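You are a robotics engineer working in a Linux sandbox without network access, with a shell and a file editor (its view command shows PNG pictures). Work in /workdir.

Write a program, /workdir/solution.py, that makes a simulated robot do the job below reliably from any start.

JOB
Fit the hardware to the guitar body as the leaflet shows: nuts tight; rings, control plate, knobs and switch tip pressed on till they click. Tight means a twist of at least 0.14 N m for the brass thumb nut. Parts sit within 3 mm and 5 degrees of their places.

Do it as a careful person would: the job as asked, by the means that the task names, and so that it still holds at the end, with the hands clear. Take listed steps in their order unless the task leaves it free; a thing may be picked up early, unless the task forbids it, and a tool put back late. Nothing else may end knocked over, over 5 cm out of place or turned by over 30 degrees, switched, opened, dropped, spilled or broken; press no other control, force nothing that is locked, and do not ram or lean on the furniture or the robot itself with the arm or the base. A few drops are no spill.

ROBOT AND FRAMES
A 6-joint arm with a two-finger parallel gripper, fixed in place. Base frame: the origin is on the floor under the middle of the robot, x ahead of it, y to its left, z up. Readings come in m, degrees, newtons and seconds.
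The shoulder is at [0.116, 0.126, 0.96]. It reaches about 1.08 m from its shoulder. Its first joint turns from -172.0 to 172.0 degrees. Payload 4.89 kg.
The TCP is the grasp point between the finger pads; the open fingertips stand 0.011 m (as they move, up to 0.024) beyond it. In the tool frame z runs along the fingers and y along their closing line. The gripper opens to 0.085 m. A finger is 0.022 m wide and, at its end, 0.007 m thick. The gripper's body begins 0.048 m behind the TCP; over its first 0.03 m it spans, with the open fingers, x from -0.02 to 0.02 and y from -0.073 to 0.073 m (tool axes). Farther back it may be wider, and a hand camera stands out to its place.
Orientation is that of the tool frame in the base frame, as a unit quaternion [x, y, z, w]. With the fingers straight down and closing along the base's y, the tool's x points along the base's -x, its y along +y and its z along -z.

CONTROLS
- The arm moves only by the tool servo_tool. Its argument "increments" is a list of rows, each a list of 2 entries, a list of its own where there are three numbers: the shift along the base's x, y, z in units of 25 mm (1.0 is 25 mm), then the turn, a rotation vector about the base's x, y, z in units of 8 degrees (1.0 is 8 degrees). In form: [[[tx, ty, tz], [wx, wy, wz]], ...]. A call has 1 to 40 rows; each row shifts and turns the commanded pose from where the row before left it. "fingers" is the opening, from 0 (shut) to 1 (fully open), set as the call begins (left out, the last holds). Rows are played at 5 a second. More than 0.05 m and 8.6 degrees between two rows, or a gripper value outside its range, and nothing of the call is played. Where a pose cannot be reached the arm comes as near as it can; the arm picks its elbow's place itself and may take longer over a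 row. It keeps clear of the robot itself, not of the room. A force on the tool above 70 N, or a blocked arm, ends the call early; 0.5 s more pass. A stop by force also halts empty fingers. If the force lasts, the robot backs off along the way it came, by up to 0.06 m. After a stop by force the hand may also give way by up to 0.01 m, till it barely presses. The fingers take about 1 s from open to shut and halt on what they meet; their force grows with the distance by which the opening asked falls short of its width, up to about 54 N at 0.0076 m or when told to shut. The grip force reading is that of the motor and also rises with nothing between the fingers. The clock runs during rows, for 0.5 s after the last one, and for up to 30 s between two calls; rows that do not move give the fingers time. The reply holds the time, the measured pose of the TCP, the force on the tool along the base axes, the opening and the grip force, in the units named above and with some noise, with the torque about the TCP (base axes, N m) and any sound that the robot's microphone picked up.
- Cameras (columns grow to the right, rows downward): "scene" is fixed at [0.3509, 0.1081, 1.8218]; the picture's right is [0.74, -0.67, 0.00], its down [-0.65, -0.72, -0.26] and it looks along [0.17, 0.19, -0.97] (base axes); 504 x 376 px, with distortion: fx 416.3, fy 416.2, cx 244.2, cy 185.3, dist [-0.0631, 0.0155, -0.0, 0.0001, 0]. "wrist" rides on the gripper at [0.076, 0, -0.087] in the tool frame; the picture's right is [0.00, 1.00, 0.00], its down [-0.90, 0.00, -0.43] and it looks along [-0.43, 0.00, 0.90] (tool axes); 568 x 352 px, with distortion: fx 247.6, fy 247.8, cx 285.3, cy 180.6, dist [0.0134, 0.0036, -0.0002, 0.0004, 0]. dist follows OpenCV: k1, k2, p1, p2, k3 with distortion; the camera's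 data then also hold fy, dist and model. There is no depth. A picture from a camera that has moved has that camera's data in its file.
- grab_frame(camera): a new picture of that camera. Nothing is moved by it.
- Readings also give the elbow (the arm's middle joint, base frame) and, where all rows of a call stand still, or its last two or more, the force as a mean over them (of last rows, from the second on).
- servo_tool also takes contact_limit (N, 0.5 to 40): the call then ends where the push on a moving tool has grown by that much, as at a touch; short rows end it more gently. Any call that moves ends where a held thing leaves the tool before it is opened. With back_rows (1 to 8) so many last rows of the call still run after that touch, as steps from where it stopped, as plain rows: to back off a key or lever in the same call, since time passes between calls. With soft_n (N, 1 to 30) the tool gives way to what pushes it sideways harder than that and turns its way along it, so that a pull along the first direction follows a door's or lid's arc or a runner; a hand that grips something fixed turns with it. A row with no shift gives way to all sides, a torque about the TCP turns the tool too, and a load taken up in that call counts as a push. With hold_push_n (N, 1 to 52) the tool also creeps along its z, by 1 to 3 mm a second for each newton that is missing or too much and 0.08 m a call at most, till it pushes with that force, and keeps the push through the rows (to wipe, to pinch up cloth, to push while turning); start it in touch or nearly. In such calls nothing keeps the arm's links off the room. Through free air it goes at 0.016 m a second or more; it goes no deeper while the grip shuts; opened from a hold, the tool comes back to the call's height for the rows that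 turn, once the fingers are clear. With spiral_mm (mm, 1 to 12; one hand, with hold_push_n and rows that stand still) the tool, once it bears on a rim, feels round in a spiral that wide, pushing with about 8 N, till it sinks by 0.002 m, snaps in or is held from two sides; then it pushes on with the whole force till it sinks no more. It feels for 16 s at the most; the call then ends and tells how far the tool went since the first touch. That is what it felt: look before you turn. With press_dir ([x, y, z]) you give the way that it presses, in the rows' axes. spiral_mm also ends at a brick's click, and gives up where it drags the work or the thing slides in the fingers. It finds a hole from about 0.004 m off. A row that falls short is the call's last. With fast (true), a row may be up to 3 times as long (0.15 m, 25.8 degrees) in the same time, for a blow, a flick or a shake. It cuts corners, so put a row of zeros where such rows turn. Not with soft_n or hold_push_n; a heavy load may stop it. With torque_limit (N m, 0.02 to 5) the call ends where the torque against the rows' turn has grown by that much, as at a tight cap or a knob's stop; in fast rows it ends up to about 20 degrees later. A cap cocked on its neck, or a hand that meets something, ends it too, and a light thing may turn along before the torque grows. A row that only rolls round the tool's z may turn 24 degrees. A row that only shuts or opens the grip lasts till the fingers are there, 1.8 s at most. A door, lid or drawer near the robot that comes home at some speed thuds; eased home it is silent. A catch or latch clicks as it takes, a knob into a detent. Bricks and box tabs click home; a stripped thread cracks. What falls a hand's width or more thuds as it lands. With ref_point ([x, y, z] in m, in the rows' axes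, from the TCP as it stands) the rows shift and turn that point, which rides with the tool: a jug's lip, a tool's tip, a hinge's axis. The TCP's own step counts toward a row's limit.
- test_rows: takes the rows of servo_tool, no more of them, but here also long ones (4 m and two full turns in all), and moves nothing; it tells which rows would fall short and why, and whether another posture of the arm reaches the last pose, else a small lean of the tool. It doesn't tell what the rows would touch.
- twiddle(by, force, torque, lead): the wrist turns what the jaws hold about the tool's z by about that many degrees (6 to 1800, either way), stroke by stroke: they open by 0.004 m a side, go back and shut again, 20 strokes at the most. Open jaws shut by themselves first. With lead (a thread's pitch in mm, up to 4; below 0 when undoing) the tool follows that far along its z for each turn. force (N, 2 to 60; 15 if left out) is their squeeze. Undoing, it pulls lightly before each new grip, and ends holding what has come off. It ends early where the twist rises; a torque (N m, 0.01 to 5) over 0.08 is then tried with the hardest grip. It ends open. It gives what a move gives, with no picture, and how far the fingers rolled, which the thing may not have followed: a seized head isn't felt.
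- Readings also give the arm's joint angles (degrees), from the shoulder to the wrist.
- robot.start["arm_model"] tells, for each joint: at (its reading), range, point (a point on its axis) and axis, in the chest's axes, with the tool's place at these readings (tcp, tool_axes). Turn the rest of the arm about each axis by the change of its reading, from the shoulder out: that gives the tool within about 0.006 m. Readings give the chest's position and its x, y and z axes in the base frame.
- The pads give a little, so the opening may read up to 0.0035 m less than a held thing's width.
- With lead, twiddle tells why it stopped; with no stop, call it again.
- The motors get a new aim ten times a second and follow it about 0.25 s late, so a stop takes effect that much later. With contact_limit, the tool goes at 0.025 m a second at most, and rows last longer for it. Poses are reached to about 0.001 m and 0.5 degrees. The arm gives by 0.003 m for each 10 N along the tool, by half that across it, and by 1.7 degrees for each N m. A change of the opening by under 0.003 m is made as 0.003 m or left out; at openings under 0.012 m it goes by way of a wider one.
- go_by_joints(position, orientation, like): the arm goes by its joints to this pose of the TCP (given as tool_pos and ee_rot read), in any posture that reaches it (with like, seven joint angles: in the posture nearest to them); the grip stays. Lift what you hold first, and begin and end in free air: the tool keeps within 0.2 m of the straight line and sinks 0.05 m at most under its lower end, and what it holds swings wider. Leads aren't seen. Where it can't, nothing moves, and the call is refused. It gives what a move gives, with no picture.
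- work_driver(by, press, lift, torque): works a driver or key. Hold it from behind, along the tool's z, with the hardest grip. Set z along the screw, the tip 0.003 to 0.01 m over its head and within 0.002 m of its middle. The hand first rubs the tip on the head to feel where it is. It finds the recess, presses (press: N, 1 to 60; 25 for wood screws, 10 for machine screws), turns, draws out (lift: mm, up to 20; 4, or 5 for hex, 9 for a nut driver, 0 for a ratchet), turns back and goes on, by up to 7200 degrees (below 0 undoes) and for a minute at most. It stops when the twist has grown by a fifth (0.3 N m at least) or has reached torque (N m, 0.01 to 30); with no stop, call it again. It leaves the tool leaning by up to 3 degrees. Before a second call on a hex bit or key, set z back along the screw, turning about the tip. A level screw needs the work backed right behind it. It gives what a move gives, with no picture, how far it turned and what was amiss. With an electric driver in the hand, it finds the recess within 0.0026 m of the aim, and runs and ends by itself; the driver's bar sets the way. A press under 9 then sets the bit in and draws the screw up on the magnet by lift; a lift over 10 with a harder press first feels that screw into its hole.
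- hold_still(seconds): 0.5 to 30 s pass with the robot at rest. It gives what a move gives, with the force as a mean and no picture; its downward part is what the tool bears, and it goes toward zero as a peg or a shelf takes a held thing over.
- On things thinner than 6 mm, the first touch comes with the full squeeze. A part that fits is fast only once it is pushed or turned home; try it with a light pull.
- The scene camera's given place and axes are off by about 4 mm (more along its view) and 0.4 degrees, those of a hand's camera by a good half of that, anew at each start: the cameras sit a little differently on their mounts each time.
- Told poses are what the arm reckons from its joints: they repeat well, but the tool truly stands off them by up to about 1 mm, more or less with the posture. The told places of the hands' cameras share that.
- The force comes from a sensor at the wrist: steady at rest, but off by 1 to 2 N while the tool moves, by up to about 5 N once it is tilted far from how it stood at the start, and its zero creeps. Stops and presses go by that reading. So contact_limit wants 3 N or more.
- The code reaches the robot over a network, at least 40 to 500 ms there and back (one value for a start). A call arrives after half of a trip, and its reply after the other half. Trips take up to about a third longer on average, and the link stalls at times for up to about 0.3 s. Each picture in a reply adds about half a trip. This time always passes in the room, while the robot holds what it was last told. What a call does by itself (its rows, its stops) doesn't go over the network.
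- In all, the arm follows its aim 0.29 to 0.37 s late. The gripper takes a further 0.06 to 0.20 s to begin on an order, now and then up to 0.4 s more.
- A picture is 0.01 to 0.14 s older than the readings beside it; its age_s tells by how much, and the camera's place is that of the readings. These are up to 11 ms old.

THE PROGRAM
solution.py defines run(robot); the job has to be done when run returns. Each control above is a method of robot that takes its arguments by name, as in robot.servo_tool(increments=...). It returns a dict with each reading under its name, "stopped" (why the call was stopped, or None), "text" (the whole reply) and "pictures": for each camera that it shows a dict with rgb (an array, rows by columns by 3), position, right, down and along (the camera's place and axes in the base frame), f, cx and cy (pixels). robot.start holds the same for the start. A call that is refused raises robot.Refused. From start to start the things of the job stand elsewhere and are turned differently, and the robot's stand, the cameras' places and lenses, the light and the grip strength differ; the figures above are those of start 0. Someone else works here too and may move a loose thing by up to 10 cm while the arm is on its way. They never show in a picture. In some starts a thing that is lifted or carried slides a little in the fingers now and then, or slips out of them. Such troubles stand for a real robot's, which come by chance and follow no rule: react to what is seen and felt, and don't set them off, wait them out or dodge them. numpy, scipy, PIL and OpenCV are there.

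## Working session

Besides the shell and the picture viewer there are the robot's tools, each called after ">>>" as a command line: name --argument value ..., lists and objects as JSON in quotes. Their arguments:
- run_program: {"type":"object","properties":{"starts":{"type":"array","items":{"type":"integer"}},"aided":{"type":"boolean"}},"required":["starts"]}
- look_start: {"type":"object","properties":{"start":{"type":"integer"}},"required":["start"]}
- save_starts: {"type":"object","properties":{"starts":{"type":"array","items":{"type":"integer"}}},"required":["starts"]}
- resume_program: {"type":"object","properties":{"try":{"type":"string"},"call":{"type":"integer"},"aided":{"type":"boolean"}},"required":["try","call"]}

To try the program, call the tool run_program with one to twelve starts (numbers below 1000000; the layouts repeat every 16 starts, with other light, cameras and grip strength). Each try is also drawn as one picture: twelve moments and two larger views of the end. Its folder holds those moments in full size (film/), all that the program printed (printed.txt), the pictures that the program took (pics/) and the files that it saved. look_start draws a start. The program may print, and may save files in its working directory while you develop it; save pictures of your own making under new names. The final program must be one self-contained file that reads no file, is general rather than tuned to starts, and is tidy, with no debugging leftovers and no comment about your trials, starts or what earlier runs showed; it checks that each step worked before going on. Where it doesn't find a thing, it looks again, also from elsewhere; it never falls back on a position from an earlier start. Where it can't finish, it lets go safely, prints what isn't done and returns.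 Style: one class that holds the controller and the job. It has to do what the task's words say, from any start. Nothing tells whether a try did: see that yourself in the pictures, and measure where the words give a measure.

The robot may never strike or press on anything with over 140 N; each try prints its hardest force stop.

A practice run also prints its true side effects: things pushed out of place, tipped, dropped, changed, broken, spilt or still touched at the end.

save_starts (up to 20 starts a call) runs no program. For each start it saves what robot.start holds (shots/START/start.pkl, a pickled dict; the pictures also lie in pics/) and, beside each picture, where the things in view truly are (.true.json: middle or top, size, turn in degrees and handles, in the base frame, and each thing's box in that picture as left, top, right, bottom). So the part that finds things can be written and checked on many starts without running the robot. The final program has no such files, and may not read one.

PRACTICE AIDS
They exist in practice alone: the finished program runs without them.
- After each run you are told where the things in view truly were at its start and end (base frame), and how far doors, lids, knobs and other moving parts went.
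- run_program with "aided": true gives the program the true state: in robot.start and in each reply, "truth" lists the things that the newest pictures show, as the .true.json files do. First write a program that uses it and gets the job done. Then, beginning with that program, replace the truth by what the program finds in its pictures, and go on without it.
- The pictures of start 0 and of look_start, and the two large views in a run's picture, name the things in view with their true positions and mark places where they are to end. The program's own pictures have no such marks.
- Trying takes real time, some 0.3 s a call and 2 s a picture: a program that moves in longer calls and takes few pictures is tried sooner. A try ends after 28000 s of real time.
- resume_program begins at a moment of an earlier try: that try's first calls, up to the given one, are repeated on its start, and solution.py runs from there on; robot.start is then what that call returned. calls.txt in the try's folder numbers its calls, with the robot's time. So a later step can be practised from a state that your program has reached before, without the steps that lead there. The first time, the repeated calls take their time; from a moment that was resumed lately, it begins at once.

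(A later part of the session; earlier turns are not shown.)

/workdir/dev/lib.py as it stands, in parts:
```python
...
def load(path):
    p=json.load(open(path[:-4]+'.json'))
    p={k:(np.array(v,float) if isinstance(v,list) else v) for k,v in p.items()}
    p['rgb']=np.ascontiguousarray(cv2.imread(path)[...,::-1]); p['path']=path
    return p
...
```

View /workdir/dev/a.png

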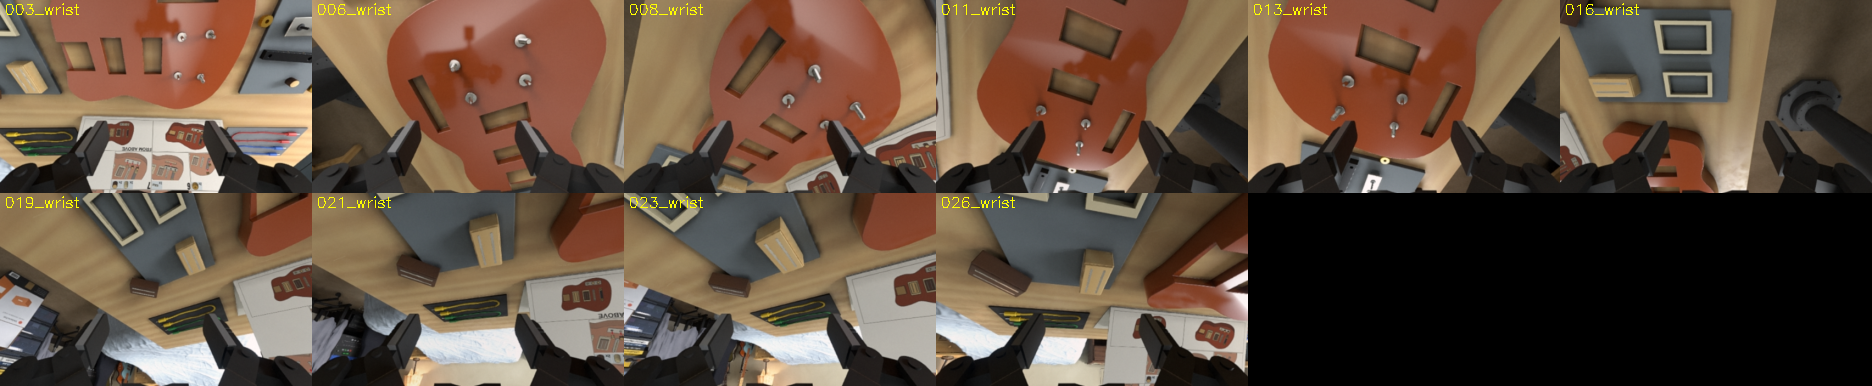

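```bash
cd /workdir; ls; ls src dev runs; wc -l src/*
```

```text
dev
pics
runs
shots
solution.py
src
start0
dev:
a.png
b.png
base.py
bodyfit.pkl
build.sh
core0.py
fitbody.py
fitparts.py
grid.py
lib.py
mos.py
mos0.png
mos1.png
tr.py
x_collect.py

runs:
002_start1
003_start0
004_start5
004_start6
005_start4
006_start8
007_start8

src:
a_geom.py
b_vision.py
c_arm.py
  297 src/a_geom.py
  146 src/b_vision.py
  193 src/c_arm.py
  636 total
```

```bash
cd /workdir; cat src/a_geom.py src/b_vision.py
```

```text
"""Fit the hardware to a guitar body in the order of the leaflet.

Everything is found by fitting simple solid models to the pictures of the hand camera. Poses
are 4 x 4 matrices in metres; the models are written in millimetres, each standing on z = 0.
"""
from itertools import product
from types import SimpleNamespace as Record

import cv2
import numpy as np
from scipy.interpolate import CubicSpline
from scipy.ndimage import map_coordinates, maximum_filter
from scipy.spatial.transform import Rotation

MM = 1e-3
X, Y, Z = np.eye(3)


# ---------------------------------------------------------------- geometry

def pose(axes=np.eye(3), origin=(0, 0, 0)):
    T = np.eye(4)
    T[:3, :3], T[:3, 3] = axes, origin
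    return T


def shift(x=0.0, y=0.0, z=0.0):
    return pose(origin=(x, y, z))


def turn(axis, degrees, about=np.zeros(3)):
    R = cv2.Rodrigues(np.asarray(axis, float) * np.radians(degrees))[0]
    return pose(R, about - R @ about)


def nudge(step):
    return pose(cv2.Rodrigues(np.asarray(step[3:6], float))[0], step[:3])


def inverse(T):
    return pose(T[:3, :3].T, -T[:3, :3].T @ T[:3, 3])


def apply(T, points):
    return points @ T[:3, :3].T + T[:3, 3]


def length(v):
    return np.linalg.norm(v, axis=-1)


def unit(v):
    return v / np.maximum(length(v), 1e-12)[..., None]


def angle(a, b):
    return np.degrees(np.arccos(np.clip(unit(a) @ unit(b), -1, 1)))


def align(a, b, about=np.zeros(3)):
    """The least turn that takes direction a to direction b."""
    axis = np.cross(a, b)
    if length(axis) < 1e-9:
        axis = np.cross(a, X if abs(a[0]) < 0.9 else Y)
    return turn(unit(axis), angle(a, b), about)


def rotation_between(A, B):
    return Rotation.from_matrix(B[:3, :3] @ A[:3, :3].T).as_rotvec(degrees=True)


def heading(degrees):
    return np.array([np.cos(np.radians(degrees)), np.sin(np.radians(degrees)), 0.0])


def yaw_of(T):
    return np.degrees(np.arctan2(T[1, 0], T[0, 0]))


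# ---------------------------------------------------------------- solid models

def block(x, y, half_x, half_y, low, high, paint=None, edges=1.0, filled=True):
    """A box. `edges` is the trust in its edges; one that is not filled is only a drawing."""
    return Record(round=False, middle=np.array([x, y, (low + high) / 2]) * MM, paint=paint,
                  half=np.array([half_x, half_y, (high - low) / 2]) * MM, edges=edges, filled=filled)


def disc(x, y, radius, low, high, paint=None, edges=1.0, filled=True):
    solid = block(x, y, radius, radius, low, high, paint, edges, filled)
    solid.round = True
    return solid


def spaced(half, step):
    count = max(1, round(2 * half / step))
    return (np.arange(count) + 0.5) / count * 2 * half - half


def circle(radius, step):
    count = max(8, round(2 * np.pi * radius / step))
    return heading_array(np.arange(count) * 360 / count)


def heading_array(degrees):
    return np.array([heading(d) for d in degrees])


def edge_samples(solid, step):
    """Points on the edges of a solid as rows of (point, tangent, trust)."""
    half, rows = solid.half, []
    levels = {-half[2], half[2]}
    if solid.round:
        rows = [(d * half[0] + z * Z, np.cross(Z, d)) for z in levels for d in circle(half[0], step * 0.6)]
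    else:
        for along, first, second in ((0, 1, 2), (1, 0, 2), (2, 0, 1)):
            if half[along] > 0.7 * MM:
                for a, b, c in product(spaced(half[along] - 0.6 * MM, step), {-half[first], half[first]},
                                       {-half[second], half[second]}):
                    point = np.zeros(3)
                    point[[along, first, second]] = a, b, c
                    rows.append((point, np.eye(3)[along]))
    return [[*(solid.middle + p), *t, solid.edges] for p, t in rows]


def face_samples(solid, step, inset):
    """Points on the faces of a solid as rows of (point, normal)."""
    half, rows = solid.half, []
    inner = np.maximum(half - inset, 1e-5)
    for normal, first, second in ((2, 0, 1),) if solid.round else ((2, 0, 1), (0, 1, 2), (1, 0, 2)):
        for sign, a, b in product((-1, 1), spaced(inner[first], step), spaced(inner[second], step)):
            if not solid.round or np.hypot(a, b) <= inner[0]:
                point = np.zeros(3)
                point[[normal, first, second]] = sign * half[normal], a, b
                rows.append((point, sign * np.eye(3)[normal]))
    if solid.round:
        rows += [(d * half[0] + z * Z, d) for d in circle(half[0], step) for z in spaced(inner[2], step)]
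    return np.array([[*(solid.middle + p), *n] for p, n in rows])


def bulk(solids):
    """Solids packed into arrays, for distances and lines of sight."""
    return Record(middle=np.array([s.middle for s in solids]), half=np.array([s.half for s in solids]),
                  round=np.array([s.round for s in solids]), outline=None)


def distance(body, points):
    """Signed distance from points to a bulk, in its own frame."""
    away = np.abs(points[:, None] - body.middle)
    over = away - body.half
    if body.round.any():
        over[:, body.round, 0] = np.hypot(away[:, body.round, 0], away[:, body.round, 1]) - body.half[body.round, 0]
        over[:, body.round, 1] = -1.0
    gap = (length(np.maximum(over, 0)) + np.minimum(over.max(2), 0)).min(1)
    if body.outline is not None:
        over = np.stack([body.outline(points), points[:, 2]], 1)
        gap = np.minimum(gap, length(np.maximum(over, 0)) + np.minimum(over.max(1), 0))
    return gap


def hidden(body, eye, points, grow):
    """Which points the bulk, grown by a margin, hides from the eye."""
    half = body.half + grow
    ray = (points - eye)[:, None] + 1e-12
    start = eye - body.middle
    first, second = (-half - start) / ray, (half - start) / ray
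    enter, leave = np.minimum(first, second), np.maximum(first, second)
    if body.round.any():
        flat, start = ray[..., :2], start[body.round, :2]
        a, b = (flat ** 2).sum(2), (flat * start).sum(2)
        square = b * b - a * ((start ** 2).sum(1) - half[body.round, 0] ** 2)
        root = np.sqrt(np.maximum(square, 0))
        enter[:, body.round, 0] = np.where(square > 0, (-b - root) / a, np.inf)
        leave[:, body.round, 0] = (-b + root) / a
    enter, leave = np.maximum(enter.max(2), 0), np.minimum(leave.min(2), 1)
    covered = ((enter < leave) & (half > 0).all(1)).any(1)
    if body.outline is not None:
        below = points[:, 2] < -MM
        crossing = eye + ray[:, 0] * (-eye[2] / ray[:, 0, 2])[:, None]
        covered |= below & (body.outline(crossing) < grow)
    return covered


def model(solids, step=2.5 * MM):
    """What the eye and the hand need to know of a thing that is made of these solids."""
    filled = [s for s in solids if s.filled]
    shape = bulk(filled)
    edges = np.array([row for s in solids if s.edges for row in edge_samples(s, step)])
    shape.edges = edges[distance(shape, edges[:, :3]) > -0.2 * MM]
    shape.posts = [s for s in filled if s.round and s.edges and s.half[2] > 3 * MM]
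    faces, shape.paints = [], []
    for solid in (s for s in solids if s.paint):
        rows = face_samples(solid, step * 1.3, 1.2 * MM)
        others = [s for s in solids if s is not solid and (s.filled or s.paint and solid.filled)]
        if others:
            keep = distance(bulk(others), rows[:, :3] + rows[:, 3:] * 0.1 * MM) > (MM if solid.filled else 0)
            rows = rows[keep]
        faces += list(rows)
        shape.paints += [solid.paint] * len(rows)
    shape.faces, shape.paints = np.array(faces), np.array(shape.paints)
    shape.skin = np.vstack([skin(s, 2 * step) for s in filled])
    shape.low, shape.high = shape.skin.min(0), shape.skin.max(0)
    shape.centre = (shape.low + shape.high) / 2
    shape.radius = length(shape.high - shape.centre)
    return shape


def skin(solid, step):
    """Points all over a solid, its corners included."""
    if solid.round:
        levels = np.linspace(-1, 1, int(2 * solid.half[2] / step) + 2) * solid.half[2]
        points = [d * solid.half[0] + z * Z for d in circle(solid.half[0], step * 0.6) for z in levels]
        return solid.middle + np.array(points + [-solid.half[2] * Z, solid.half[2] * Z])
    grid = np.array(list(product(*(np.linspace(-1, 1, int(2 * h / step) + 2) for h in solid.half))))
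    return solid.middle + grid[np.abs(grid).max(1) > 0.999] * solid.half


def hole(x, y, radius, z):
    return disc(x, y, radius, z, z, "hole", filled=False)


def pickup_model(wood):
    return model([block(0, 0, 18, 35, 0, 24, wood, 0.7), block(0, 0, 17, 34, 24, 25.5, wood, 0)]
                 + [block(x, 0, 1.5, 28, 25.8, 25.8, "steel", filled=False) for x in (-8, 8)])


def guitar_model():
    """The body; its top is z = 0, x runs to the neck and the controls lie on the side of -y."""
    rim = np.array([
        (161.8, -28.2), (157.7, -50.0), (152.4, -69.5), (141.4, -87.9), (120.6, -96.5), (90.5, -99.4),
        (70.5, -96.8), (50.5, -93.1), (30.8, -97.8), (11.0, -109.9), (-18.8, -124.8), (-49.3, -132.0),
        (-79.5, -135.8), (-109.7, -131.6), (-140.2, -119.1), (-164.3, -95.9), (-175.2, -64.7),
        (-177.6, -30.0), (-173.8, 5.0), (-166.6, 39.8), (-156.5, 71.5), (-139.4, 99.9), (-109.4, 121.8),
        (-74.5, 132.6), (-39.0, 126.7), (-8.9, 114.4), (21.4, 101.5), (50.5, 90.0), (80.5, 95.1),
        (110.5, 103.0), (140.5, 106.9), (163.1, 99.6), (177.8, 75.5), (173.4, 49.8), (168.1, 27.2)]) * MM
    run = np.r_[0, np.cumsum(length(np.diff(rim, axis=0)))]
    curve, along = CubicSpline(run, rim), np.linspace(0, run[-1], 160)
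    cavities = [block(x, y, a, b, 0, 0, filled=False) for x, y, a, b in
                ((-10, 0, 18.6, 35.7), (63.8, 0, 18.5, 35.7), (-66.1, -96, 46.7, 10.8), (134, 0, 27, 28.1))]
    posts = [solid for side in (-1, 1) for solid in (
        disc(-62, 37 * side, 7.85, 0, 4), disc(-62, 37 * side, 2.25, 4, 18, edges=0),
        disc(-110, 41 * side, 6.9, 0, 2), disc(-110, 41 * side, 3, 2, 25, edges=0))]
    shape = model(cavities + posts, 3.5 * MM)
    edges = shape.edges
    on_post = distance(shape, edges[:, :3]) < MM
    edges = edges[(edges[:, 0] < 160 * MM) & ~(on_post & (edges[:, 2] < MM))]
    flat = np.zeros((len(along), 1))
    shape.rim = np.hstack([curve(along), flat])
    shape.edges = np.vstack([edges, np.hstack([shape.rim, unit(curve(along, 1)), flat, flat + 0.6])])
    shape.cavities, shape.centre, shape.radius = bulk(cavities), np.zeros(3), 0.2

    inside = np.zeros((600, 600), np.uint8)
    cv2.fillPoly(inside, [np.round(shape.rim[:, :2] / MM + 300).astype(np.int32)], 1)
    field = (cv2.distanceTransform(1 - inside, cv2.DIST_L2, 5) - cv2.distanceTransform(inside, cv2.DIST_L2, 5)) * MM
    shape.outline = lambda points: map_coordinates(field, points[:, 1::-1].T / MM + 300, order=1, mode="nearest")
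    return shape


def finger_reach(opening):
    """How far the fingertips stand beyond the TCP; they swing forward as they shut."""
    return np.sqrt(0.0575 ** 2 - (opening / 2 - 0.0057) ** 2) - 0.033


def hand_solids(opening):
    """The pads first, then the rest of the fingers and the gripper's body, in the tool frame."""
    gap, tip = opening / 2 / MM, finger_reach(opening) / MM
    layers = ((11, 0, 7.2, 37.5, 0), (8, 0, 13, 38, 17), (13.5, 2, 22, 52, 36))
    fingers = [block(0, side * (gap + (inner + outer) / 2), half, (outer - inner) / 2, tip - back, tip - front)
               for half, inner, outer, back, front in layers for side in (-1, 1)]
    links = [block(0, side * (gap + 16), 19.5, 16, tip - 75, tip - 46) for side in (-1, 1)]
    return fingers + links + [block(0, 0, 20, max(gap + 32, 64), -100, -50), disc(0, 0, 40, -150, -72)]


GUITAR = guitar_model()
GUITAR_HEIGHT = 40 * MM
MAT_HEIGHT = 9 * MM
SHAPES = {
    "mat": model([block(0, 0, 80, 130, 0, 9, "mat")], 9 * MM),
    "walnut pickup": pickup_model("walnut"),
    "maple pickup": pickup_model("maple"),
    "ring": model([block(x, 0, 2.5, 44, 0, 8.8, "cream", 0) for x in (-21.5, 21.5)]
                  + [block(0, y, 19, 4, 0, 8.8, "cream", 0) for y in (-40, 40)]
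                  + [block(0, 0, 24, 44, 0, 8.8, filled=False), block(0, 0, 19, 36, 0, 8.8, filled=False)]),
    "tailpiece": model([block(0, 0, 8.9, 51.9, 0, 12, "black")]
                       + [hole(0, y, 3.55, z) for y in (-41, 41) for z in (0, 12)]),
    "bridge": model([block(0, 0, 7, 43.8, 0, 11, "steel")]
                    + [block(0, (k - 2.5) * 10.4, 2.8, 3.8, 11, 14, "brass", 0.4) for k in range(6)]
                    + [hole(0, y, 2.95, z) for y in (-37, 37) for z in (0, 11)]),
    "nut": model([disc(0, 0, 9.8, 0, 13, "brass"), hole(0, 0, 3.1, 0), hole(0, 0, 3.1, 13)], 2 * MM),
    "control plate": model([block(0, 0, 54, 14.8, 11, 13, "steel"), block(0, 0, 46, 10, 0, 11, edges=0),
                            disc(36, 0, 5.7, 13, 14.2, "black"), disc(36, 0, 2, 14.2, 30, "black", 0.5)]
                           + [solid for x in (-36, 0) for solid in (
                               disc(x, 0, 5.5, 13, 15, edges=0), disc(x, 0, 3, 15, 28, edges=0.3))]),
    "knob": model([disc(0, 0, 9.5, 0, 16, "walnut"), disc(0, 0, 9, 16, 16, "maple", 0, False),
                   hole(0, 0, 3.4, 0)], 2 * MM),
    "switch tip": model([disc(0, 0, 6, 0, 16.5, "cream"), disc(0, 0, 4.5, 16.5, 19, "cream", 0.5),
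                         hole(0, 0, 2.4, 0)], 1.5 * MM),
}


# ---------------------------------------------------------------- pictures

def make_view(picture):
    """A picture with its camera; `told` is the camera's pose as the robot gives it."""
    axes = Rotation.from_matrix(np.stack([picture[k] for k in ("right", "down", "along")], 1)).as_matrix()
    told = pose(axes, picture["position"])
    return Record(told=told, pose=told, image=cv2.GaussianBlur(np.float32(picture["rgb"]), (0, 0), 0.6),
                  focal=np.array([picture["f"], picture.get("fy", picture["f"])]),
                  middle=np.array([picture["cx"], picture["cy"]]),
                  lens=np.asarray(picture.get("dist", np.zeros(5)), float), hand=[])


def to_pixels(view, points):
    """Pixels of points that are given in the camera's frame."""
    flat = points[..., :2] / np.maximum(points[..., 2:], MM)
    x, y = flat[..., 0], flat[..., 1]
    k1, k2, p1, p2, k3 = view.lens
    r = np.minimum(x * x + y * y, 3.0)
    bent = np.stack([x * k + 2 * p1 * x * y + p2 * (r + 2 * x * x),
                     y * k + p1 * (r + 2 * y * y) + 2 * p2 * x * y], -1)
    return bent * view.focal + view.middle


def project(view, points):
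    return to_pixels(view, apply(inverse(view.pose), points))


def sample(image, pixels, how=cv2.INTER_LINEAR):
    grid = np.float32(pixels).reshape(len(pixels), -1, 2)
    values = cv2.remap(image, grid[..., 0], grid[..., 1], how, borderMode=cv2.BORDER_REPLICATE)
    return values.reshape(pixels.shape[:-1] + image.shape[2:])


def in_sight(view, shape, T, points, others):
    """Which points of a shape at T the view shows; `others` are the (shape, pose) that may be in the way."""
    eye, world = view.pose[:3, 3], apply(T, points)
    pixels = project(view, world)
    seen = ((pixels > 3) & (pixels < np.array(view.image.shape[1::-1]) - 4)).all(1)
    seen &= ~hidden(shape, apply(inverse(T), eye), points, -0.1 * MM)
    for (other, place), grow in [(o, 0.6 * MM) for o in view.hand] + [(o, -0.1 * MM) for o in others]:
        if seen.any():
            back = inverse(place)
            seen[seen] = ~hidden(other, apply(back, eye), apply(back, world[seen]), grow)
    return seen


def outline_in(view, shape, T, others):
    """The edge points of a shape that a view shows: world points, pixels, normals and trust."""
    eye, rows = apply(inverse(T), view.pose[:3, 3]), [shape.edges]
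    for post in shape.posts:
        to_eye = (eye - post.middle) * [1, 1, 0]
        lean = min(post.half[0] / max(length(to_eye), 1e-6), 1.0)
        for side, z in product((-1, 1), spaced(post.half[2] - MM, 1.5 * MM)):
            out = unit(to_eye) * lean + side * np.cross(Z, unit(to_eye)) * np.sqrt(1 - lean ** 2)
            rows.append([[*(post.middle + out * post.half[0] + z * Z), *Z, post.edges]])
    rows = np.vstack(rows)
    rows = rows[in_sight(view, shape, T, rows[:, :3], others)]
    points = apply(T, rows[:, :3])
    pixels = project(view, points)
    run = project(view, points + rows[:, 3:6] @ T[:3, :3].T * 1e-4) - pixels
    scale = view.focal[0] * 1e-4 / length(points - view.pose[:3, 3])
    tangents = unit(run)
    normals = tangents[:, ::-1] * [1, -1]
    apart = pixels[None] - pixels[:, None]
    across, along = np.abs((apart * normals[:, None]).sum(2)), np.abs((apart * tangents[:, None]).sum(2))
    crowded = ((across > 0.7) & (across < 2.2) & (along < 2.5) & (np.abs(tangents @ tangents.T) > 0.97)).any(1)
    return points, pixels, normals, rows[:, 6] * np.minimum(length(run) / scale, 1) * np.where(crowded, 0.4, 1)


def find_edges(view, pixels, normals, reach):
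    """Along each normal, how far off the likeliest edge is and how clear it is, from 0 to 1."""
    steps = np.arange(-reach - 1.5, reach + 1.6, 0.5)
    tangents = normals[:, ::-1] * [-1, 1]
    grid = (pixels[:, None, None] + steps[:, None, None] * normals[:, None, None]
            + np.array([-1, 0, 1])[:, None] * tangents[:, None, None])
    patch = sample(view.image, grid, cv2.INTER_CUBIC)
    profile = patch.mean(2)
    slope = length(profile[:, 2:] - profile[:, :-2])
    skew = length(patch[:, 1:-1, 2] - patch[:, 1:-1, 0]) / 2
    contrast = np.maximum(slope - skew, 0) / (length(profile[:, 1:-1]) + 40)
    peaks = (slope[:, 1:-1] >= slope[:, 2:]) & (slope[:, 1:-1] > slope[:, :-2])
    clear = (contrast / (contrast + 0.03))[:, 1:-1] * peaks
    best, row = np.argmax(clear * np.exp(-0.5 * (steps[2:-2] / reach) ** 2), 1), np.arange(len(pixels))
    before, at, after = (slope[row, best + k] for k in range(3))
    fine = np.clip(0.5 * (before - after) / np.minimum(before - 2 * at + after, -1e-6), -0.5, 0.5)
    return steps[2:-2][best] + 0.5 * fine, clear[row, best]


def pixel_slopes(view, points, normals, about, axes):
    """How pixels move along their normals as points shift along and turn about these axes."""
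    moves = [np.broadcast_to(a, points.shape) for a in axes.T] + [np.cross(a, points - about) for a in axes.T]
    moved = project(view, points + np.array(moves) * 1e-5) - project(view, points)
    return (moved * normals).sum(2).T / 1e-5


def fit(shape, start, views, freedom, reaches, others=(), axes=np.eye(3), mount=None):
    """Move a shape from `start` till its edges lie on those of the views.

    `freedom` is how far (mm, degrees) it may be off along and about `axes`. With `mount`, the
    place of the camera on the hand is fitted too, and kept in that record.
    """
    spread = np.r_[np.array(freedom[:3]) * MM, np.radians(freedom[3:])]
    if mount:
        spread = np.r_[spread, [5 * MM] * 3, np.radians([0.6] * 3)]
    state, T = np.zeros(len(spread)), start
    frame = pose(axes, apply(start, shape.centre))
    for reach in reaches:
        slopes, offsets, trusts = [], [], []
        for view in views:
            points, pixels, normals, trust = outline_in(view, shape, T, others)
            if len(points) < 4:
                continue
            offset, clear = find_edges(view, pixels, normals, reach)
            slope = pixel_slopes(view, points, normals, apply(T, shape.centre), axes)
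            if mount:
                slope = np.hstack([slope, -pixel_slopes(view, points, normals, view.pose[:3, 3], view.pose[:3, :3])])
            slopes.append(slope * spread)
            offsets.append(offset)
            trusts.append(trust * clear ** 2)
        if not slopes:
            break
        slope, offset, trust = np.vstack(slopes), np.concatenate(offsets), np.concatenate(trusts)
        step = np.zeros(len(spread))
        for _ in range(5):
            weight = trust / (1 + ((offset - slope @ step) / (0.35 * reach)) ** 2) / (0.7 * reach) ** 2
            step = np.linalg.solve(slope.T @ (slope * weight[:, None]) + np.eye(len(spread)),
                                   slope.T @ (weight * offset) - state)
        state += step
        T = frame @ nudge(state * spread) @ inverse(frame) @ start
        if mount:
            mount.pose = mount.pose @ nudge((step * spread)[6:])
            for view in views:
                view.pose = view.told @ mount.pose
    return T


def edge_score(shape, T, view, others=(), slack=0.8):
    """How well the view bears out the edges of a shape at T, from 0 to 1, and on how much evidence."""
    _, pixels, normals, trust = outline_in(view, shape, T, others)
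    if trust.sum() < 3:
        return 0.0, 0.0
    offset, clear = find_edges(view, pixels, normals, 1.5)
    return np.average(clear * np.exp(-0.5 * (offset / slack) ** 2), weights=trust), trust.sum()
```

```bash
cd /workdir; cat src/c_arm.py dev/x_collect.py dev/build.sh dev/lib.py
```

```text
# ---------------------------------------------------------------- the controller and the job

class GuitarJob:
    """Drives the arm and does the job. A step that fails raises RuntimeError."""

    STILL = [[0.0] * 3, [0.0] * 3]
    FULL_OPENING = 85 * MM

    def __init__(self, robot):
        self.robot = robot
        self.sounds = ""
        self.read(robot.start)
        arm = robot.start["arm_model"]
        points, side = np.array(arm["point"]), np.array(arm["axis"][1])
        flat = points - np.outer(points @ side, side)
        self.arm = Record(base=np.array(robot.start["chest position"]) + points[0],
                          offset=(points[6] - points[0]) @ side, upper=length(flat[3] - flat[1]),
                          fore=length(flat[4] - flat[3]), wrist=length(flat[5] - flat[4]),
                          hand=length(np.array(arm["tcp"]) - points[6]) + 0.1, roll=arm["range"][6][1] - 2)
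        self.camera = inverse(self.tool) @ make_view(robot.start["pictures"]["wrist"]).told
        self.mount = Record(pose=np.eye(4))
        self.table = 0.74
        self.guitar = None
        self.fixtures = []
        self.parts = []
        self.held = None
        self.skins = {}

    # ---- readings and motion

    def read(self, reply):
        self.tool = pose(Rotation.from_quat(reply["ee_rot"]).as_matrix(), reply["tool_pos"])
        self.opening = reply["grip_width"]
        self.force = np.array(reply.get("mean force", reply["force"]))
        self.reply = reply
        return reply

    def posture(self, T):
        """The arm at a tool pose: its stretch, the roll of its last joint and where its wrist lies."""
        arm, z = self.arm, T[:3, 2]
        knuckle = T[:3, 3] - arm.hand * z
        out = knuckle - arm.base
        swing = np.arctan2(out[1], out[0]) - np.arcsin(min(1.0, arm.offset / np.hypot(out[0], out[1])))
        ahead = np.array([np.cos(swing), np.sin(swing), 0.0])
        side = np.array([-ahead[1], ahead[0], 0.0])
        link = unit(np.cross(z, side))
        wrist = knuckle - arm.wrist * link
        stretch = np.hypot((wrist - arm.base) @ ahead, wrist[2] - arm.base[2])
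        roll = np.degrees(np.arctan2(np.cross(T[:3, 0], link) @ z, -link @ T[:3, 0]))
        spare = arm.upper + arm.fore - 6 * MM - stretch
        return Record(spare=spare, roll=roll, ahead=ahead, link=link,
                      ok=spare > 0 and stretch > 0.25 and abs(roll) < arm.roll and abs(z @ side) < 0.94,
                      joints=np.array([knuckle + 0.06 * z, knuckle, wrist, wrist - arm.offset * side]))

    def waypoints(self, goal, step):
        """Poses on a straight way to the goal, with the wrist rolling evenly within its range."""
        start, rolls = self.tool, (self.posture(self.tool).roll, self.posture(goal).roll)
        lean = angle(start[:3, 2], goal[:3, 2])
        axis = unit(np.cross(start[:3, 2], goal[:3, 2])) if lean > 1e-3 else X
        turning = max(length(rotation_between(start, goal)), np.hypot(lean, rolls[1] - rolls[0]))
        count = int(max(length(goal[:3, 3] - start[:3, 3]) / step, turning / 7.0)) + 1
        while True:
            poses = [start]
            for share in np.arange(1, count) / count:
                T = pose(turn(axis, lean * share)[:3, :3] @ start[:3, :3],
                         start[:3, 3] + share * (goal[:3, 3] - start[:3, 3]))
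                posture = self.posture(T)
                T[:3, 3] += posture.ahead * min(posture.spare + 2 * MM, 0)
                slip = rolls[0] + share * (rolls[1] - rolls[0]) - self.posture(T).roll
                poses.append(T @ turn(Z, slip))
            poses.append(goal)
            if all(length(rotation_between(a, b)) < 8 and length(b[:3, 3] - a[:3, 3]) < 0.048
                   for a, b in zip(poses, poses[1:])):
                return poses
            count += 1 + count // 8

    def play(self, rows, **options):
        """Play rows, in several calls if need be; tells whether they all ran."""
        for first in range(0, len(rows), 40):
            reply = self.read(self.robot.servo_tool(increments=rows[first:first + 40], **options))
            if reply["stopped"]:
                return False
        return True

    def rows_to(self, *goals, step=0.04):
        rows, here = [], self.tool
        for goal in goals:
            poses = self.waypoints(goal, step)
            rows += [[((b[:3, 3] - a[:3, 3]) / 0.025).tolist(), (rotation_between(a, b) / 8).tolist()]
                     for a, b in zip(poses, poses[1:])]
            self.tool = goal
        self.tool = here
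        return rows

    def go(self, *goals, step=0.04, opening=None):
        """Move through free air and come to rest at the last goal."""
        options = {} if opening is None else {"fingers": min(opening / self.FULL_OPENING, 1.0)}
        ran = self.play(self.rows_to(*goals, step=step) + [self.STILL], **options)
        if not ran:
            raise RuntimeError(f"the arm was stopped: {self.reply['stopped']}")
        if length(goals[-1][:3, 3] - self.tool[:3, 3]) > 6 * MM or length(rotation_between(self.tool, goals[-1])) > 3:
            raise RuntimeError("the arm fell short of its goal")

    def raised(self, T, height):
        """The pose lifted till the fingertips are at this height, drawn in where the arm is too short."""
        T = shift(z=max(0.0, height + 0.025 - T[2, 3])) @ T
        posture = self.posture(T)
        return shift(*posture.ahead * min(posture.spare, 0)) @ T

    def travel(self, goal, opening=None):
        """Go up, across over everything on the table, and down to the goal."""
        height = self.table + (0.11 if self.held else 0.085)
        self.go(self.raised(self.tool, height), self.raised(goal, height), goal, opening=opening)

    # ---- room for the hand

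    def things(self, but=None):
        """The (shape, pose) of everything that is known to lie on the table."""
        known = [(p.shape, p.pose) for p in self.parts if p.pose is not None and p is not but and p is not self.held]
        return known + self.fixtures + ([(GUITAR, self.guitar)] if self.guitar is not None else [])

    def gaps(self, points, things):
        """How far each point is from the table and these things."""
        gap = points[:, 2] - self.table
        for shape, T in things:
            local = apply(inverse(T), points)
            near = length(local - shape.centre) - shape.radius < np.minimum(gap, 0.08)
            if near.any():
                gap[near] = np.minimum(gap[near], distance(shape, local[near]))
        return gap

    def room(self, T, opening, things):
        """The least room that the hand, its camera and the wrist have to spare at a tool pose."""
        key = round(opening / MM)
        if key not in self.skins:
            skins = [skin(solid, (4 if k < 2 else 12) * MM) for k, solid in enumerate(hand_solids(key * MM))]
            margins = [np.full(len(s), (0.4, 1.0, 3.0)[min(k // 2, 2)] * MM) for k, s in enumerate(skins)]
            housing = apply(self.camera, -12 * MM * Z)
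            self.skins[key] = np.vstack(skins + [housing]), np.concatenate(margins + [[0.034]])
        points, margins = self.skins[key]
        points = np.vstack([apply(T, points), self.posture(T).joints])
        return (self.gaps(points, things) - np.r_[margins, 0.05, 0.06, 0.07, 0.065]).min()

    # ---- looking

    def look(self):
        view = make_view(self.robot.grab_frame(camera="wrist")["pictures"]["wrist"])
        view.pose = view.told @ self.mount.pose
        view.hand = [(bulk(hand_solids(self.opening)), self.tool)]
        return view

    def aim(self, point, span, ray, but=None):
        """Put the camera about `span` from a point, looking at it as nearly along `ray` as the arm allows."""
        ray, things = unit(ray), self.things(but)
        bearing, roll = np.degrees(np.arctan2(ray[1], ray[0])), self.posture(self.tool).roll
        options = []
        for swing, slant, pitch, back in product(range(-165, 181, 15), (8, 18, 30, 42, 52),
                                                 (-15, 0, 12, 24, 34), (0, 0.03, 0.07)):
            ahead = heading(bearing + swing)
            sight = ahead * np.sin(np.radians(slant)) - Z * np.cos(np.radians(slant))
            if 5 <= slant - pitch <= 33:
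                cost = angle(sight, ray) + 0.25 * abs(pitch) + 0.1 * abs(slant - pitch - 18) + 250 * back
                options.append((cost + 0.02 * abs(swing), ahead, sight, pitch, span + back))
        for _, ahead, sight, pitch, far in sorted(options, key=lambda option: option[0]):
            left = np.cross(Z, ahead)
            T = turn(left, -pitch) @ pose(np.stack([-ahead, left, -Z], 1))
            eye = point - sight * far
            T[:3, 3] = eye - T[:3, :3] @ self.camera[:3, 3]
            if (self.posture(T).ok and self.room(T, self.FULL_OPENING, self.things()) > 8 * MM and not any(
                    hidden(shape, apply(inverse(P), eye), apply(inverse(P), point[None] + 5 * MM * Z), 0)[0]
                    for shape, P in things)):
                self.travel(T, self.FULL_OPENING)
                return self.look()
        raise RuntimeError("no place to look from")

    def on_guitar(self, x, y, z=0.0):
        return apply(self.guitar, np.array([x, y, z]))

    def slanted(self, bearing, slant):
        """A line of sight that is `slant` degrees off the vertical, towards a bearing on the guitar."""
        return heading(yaw_of(self.guitar) + bearing) * np.sin(np.radians(slant)) - Z * np.cos(np.radians(slant))

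    def calibrate(self):
        """Find the guitar and the camera's true place on the hand together, from all round."""
        views = [self.aim(self.on_guitar(x, y), span, self.slanted(bearing, slant)) for x, y, span, bearing, slant in (
            (-0.02, -0.01, 0.27, 90, 8), (-0.085, -0.03, 0.18, -20, 18), (-0.04, -0.03, 0.19, 40, 42),
            (0.04, -0.01, 0.19, 140, 8), (-0.04, -0.03, 0.18, 200, 18))]
        self.guitar = fit(GUITAR, self.guitar, views, (10, 10, 8, 0.3, 0.3, 3), (8, 6, 4, 3, 2, 1.5, 1.2, 1.2),
                          mount=self.mount)
        self.table = self.guitar[2, 3] - GUITAR_HEIGHT
        return views

def run(robot):
    job=GuitarJob(robot); T=robot.start['truth']
    b=[t for t in T if t['name']=='guitar body'][0]
    job.guitar=shift(*b['centre'][:2],.78)@turn(Z,b['yaw'])
    job.go(job.raised(job.tool,0.95))
    V=job.calibrate(); print('CAL',np.round(job.guitar[:3,3],4),np.round([edge_score(GUITAR,job.guitar,v)[0] for v in V],2))
    job.fixtures=[(model([block(0,0,250,160,-10,0,'mat')],0.05),job.guitar@shift(0,.18,-.04)@turn(X,50)@shift(0,.16,0))]
    for x in (0.32,-0.31):
        for y in (-0.13,0.0,0.13):
            job.aim(job.on_guitar(x,y,-0.03),0.25,job.slanted(90,8))
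        for t in sorted([t for t in T if t['name'] not in ('guitar body',) and 'board' not in t['name'] and 'lead' not in t['name'] and 'plug' not in t['name'] and 'mat' not in t['name']],key=lambda t:-t['centre'][1]):
            P=np.array(t['centre'])
            if apply(inverse(job.guitar),P)[0]*x<0: continue
            for ray in (job.slanted(60,15),job.slanted(130,40)):
                job.aim(P,0.165,ray)
            print('PART',t['name'],t['centre'])
cd /workdir; cat src/a_geom.py src/b_vision.py src/c_arm.py $(ls src/d_*.py 2>/dev/null) "$@" > solution.py
import json,glob,cv2,numpy as np,os
def load(path):
    p=json.load(open(path[:-4]+'.json'))
    p={k:(np.array(v,float) if isinstance(v,list) else v) for k,v in p.items()}
    p['rgb']=np.ascontiguousarray(cv2.imread(path)[...,::-1]); p['path']=path
    return p
def pics(run,cam='wrist'):
    return [load(f) for f in sorted(glob.glob(f'/workdir/runs/{run}/pics/*_{cam}.png'),key=lambda f:int(os.path.basename(f).split('_')[0]))]
def proj(p,P):
    P=np.asarray(P,float)-p['position']; z=P@p['along']
    x=P@p['right']/z;y=P@p['down']/z;r=x*x+y*y;k1,k2,p1,p2,k3=p['dist'];k=1+k1*r+k2*r*r
    return np.stack([p['f']*(x*k+2*p1*x*y+p2*(r+2*x*x))+p['cx'],p['fy']*(y*k+p1*(r+2*y*y)+2*p2*x*y)+p['cy']],-1)
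def truth(s):
    return json.load(open(f'/workdir/shots/{s%16}/pics/000_scene.true.json'))['things']
def crop(p,P,w,h,scale,gain=1.0):
    u,v=proj(p,P)
    M=np.array([[scale,0,w*scale/2-u*scale],[0,scale,h*scale/2-v*scale]])
    im=cv2.warpAffine(p['rgb'],M,(int(w*scale),int(h*scale)),flags=cv2.INTER_CUBIC)
    return np.clip(im[...,::-1]*gain,0,255).astype(np.uint8)
def sheet(ims,cols,out='/workdir/dev/a.png'):
    ims=list(ims); h=max(i.shape[0] for i in ims); w=max(i.shape[1] for i in ims)
    ims=[cv2.copyMakeBorder(i,0,h-i.shape[0],0,w-i.shape[1],cv2.BORDER_CONSTANT) for i in ims]
    while len(ims)%cols: ims.append(np.zeros_like(ims[0]))
    cv2.imwrite(out,np.vstack([np.hstack(ims[i:i+cols]) for i in range(0,len(ims),cols)]))
```

```bash
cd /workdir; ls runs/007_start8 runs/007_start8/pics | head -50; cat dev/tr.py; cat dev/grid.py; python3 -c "
import json;print(json.dumps(json.load(open('shots/8/pics/000_scene.true.json')))[:3000])"
```

```text
runs/007_start8:
calls.txt
film
film.png
pics
printed.txt
solution.py

runs/007_start8/pics:
000_scene.json
000_scene.png
000_wrist.json
000_wrist.png
003_wrist.json
003_wrist.png
006_wrist.json
006_wrist.png
008_wrist.json
008_wrist.png
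011_wrist.json
011_wrist.png
013_wrist.json
013_wrist.png
016_wrist.json
016_wrist.png
019_wrist.json
019_wrist.png
021_wrist.json
021_wrist.png
023_wrist.json
023_wrist.png
026_wrist.json
026_wrist.png
import json,numpy as np
from collections import defaultdict
R=defaultdict(list)
for s in range(16):
    T=json.load(open(f'shots/{s}/pics/000_scene.true.json'))['things']
    b=[t for t in T if t['name']=='guitar body'][0]
    a=np.radians(b['yaw']);c=np.array(b['centre'][:2])
    M=np.array([[np.cos(a),np.sin(a)],[-np.sin(a),np.cos(a)]])
    print(s,b['centre'],b['yaw'],b['size'],len(T))
    for t in T:
        if t is b: continue
        R[t['name']].append((s,np.round(M@(np.array(t['centre'][:2])-c),3).tolist(),t['centre'][2],(t['yaw']-b['yaw']+180)%360-180,t['tilt'],t['foot_top_z'],t['size'],round(float(np.hypot(*t['centre'][:2])),2)))
for n,v in R.items():
    print(n)
    for x in v: print('  ',*x)
import sys,cv2,numpy as np
out,cols,scale=sys.argv[1],int(sys.argv[2]),float(sys.argv[3])
ims=[cv2.imread(f) for f in sys.argv[4:]]
h,w=ims[0].shape[:2]
ims=[cv2.resize(i,(int(w*scale),int(h*scale)),interpolation=cv2.INTER_CUBIC if scale>1 else cv2.INTER_AREA) for i in ims]
for i,f in zip(ims,sys.argv[4:]): cv2.putText(i,f.split('/')[-1][:-4],(4,14),0,0.5,(0,255,255),1)
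while len(ims)%cols: ims.append(np.zeros_like(ims[0]))
cv2.imwrite(out,np.vstack([np.hstack(ims[i:i+cols]) for i in range(0,len(ims),cols)]))
{"time_s": 0.0, "things": [{"name": "guitar body", "centre": [0.721, 0.488, 0.773], "size": [0.357, 0.27, 0.065], "yaw": -45.0, "tilt": 0, "foot_top_z": [0.74, 0.805], "box": [190, 120, 324, 219]}, {"name": "maple pickup", "centre": [0.951, 0.336, 0.762], "size": [0.036, 0.07, 0.026], "yaw": -45.0, "tilt": 0, "foot_top_z": [0.749, 0.775], "box": [347, 138, 363, 165]}, {"name": "walnut pickup", "centre": [1.066, 0.264, 0.76], "size": [0.036, 0.07, 0.026], "yaw": -171.0, "tilt": 11, "foot_top_z": [0.74, 0.78], "box": [387, 129, 416, 156]}, {"name": "bridge", "centre": [0.359, 0.71, 0.747], "size": [0.014, 0.088, 0.014], "yaw": 114.0, "tilt": 90, "foot_top_z": [0.74, 0.754], "box": [102, 185, 110, 218]}, {"name": "tailpiece", "centre": [0.523, 0.7, 0.755], "size": [0.018, 0.104, 0.012], "yaw": 40.0, "tilt": 0, "foot_top_z": [0.749, 0.761], "box": [133, 158, 172, 169]}, {"name": "pickup ring", "centre": [0.859, 0.244, 0.753], "size": [0.048, 0.088, 0.009], "yaw": -45.0, "tilt": 0, "foot_top_z": [0.749, 0.758], "box": [347, 183, 365, 215]}, {"name": "pickup ring", "centre": [0.916, 0.188, 0.753], "size": [0.048, 0.088, 0.009], "yaw": -45.0, "tilt": 0, "foot_top_z": [0.749, 0.758], "box": [375, 184, 395, 216]}, {"name": "brass thumb nut", "centre": [0.529, 0.605, 0.746], "size": [0.02, 0.02, 0.013], "yaw": -22.0, "tilt": 0, "foot_top_z": [0.74, 0.753], "box": [173, 184, 181, 191]}, {"name": "brass thumb nut", "centre": [0.503, 0.84, 0.746], "size": [0.02, 0.02, 0.013], "yaw": -84.0, "tilt": 0, "foot_top_z": [0.74, 0.753], "box": [111, 130, 119, 138]}, {"name": "control plate", "centre": [0.47, 0.675, 0.764], "size": [0.108, 0.03, 0.03],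 "yaw": -45.0, "tilt": 0, "foot_top_z": [0.749, 0.779], "box": [123, 177, 163, 188]}, {"name": "wooden knob", "centre": [0.393, 0.586, 0.748], "size": [0.019, 0.019, 0.016], "yaw": -131.0, "tilt": 0, "foot_top_z": [0.74, 0.756], "box": [140, 223, 149, 230]}, {"name": "wooden knob", "centre": [0.536, 0.774, 0.757], "size": [0.019, 0.019, 0.016], "yaw": -123.0, "tilt": 0, "foot_top_z": [0.749, 0.765], "box": [134, 138, 142, 145]}, {"name": "switch tip", "centre": [0.376, 0.648, 0.755], "size": [0.012, 0.012, 0.019], "yaw": -103.0, "tilt": 90, "foot_top_z": [0.749, 0.761], "box": [122, 210, 127, 218]}]}
```

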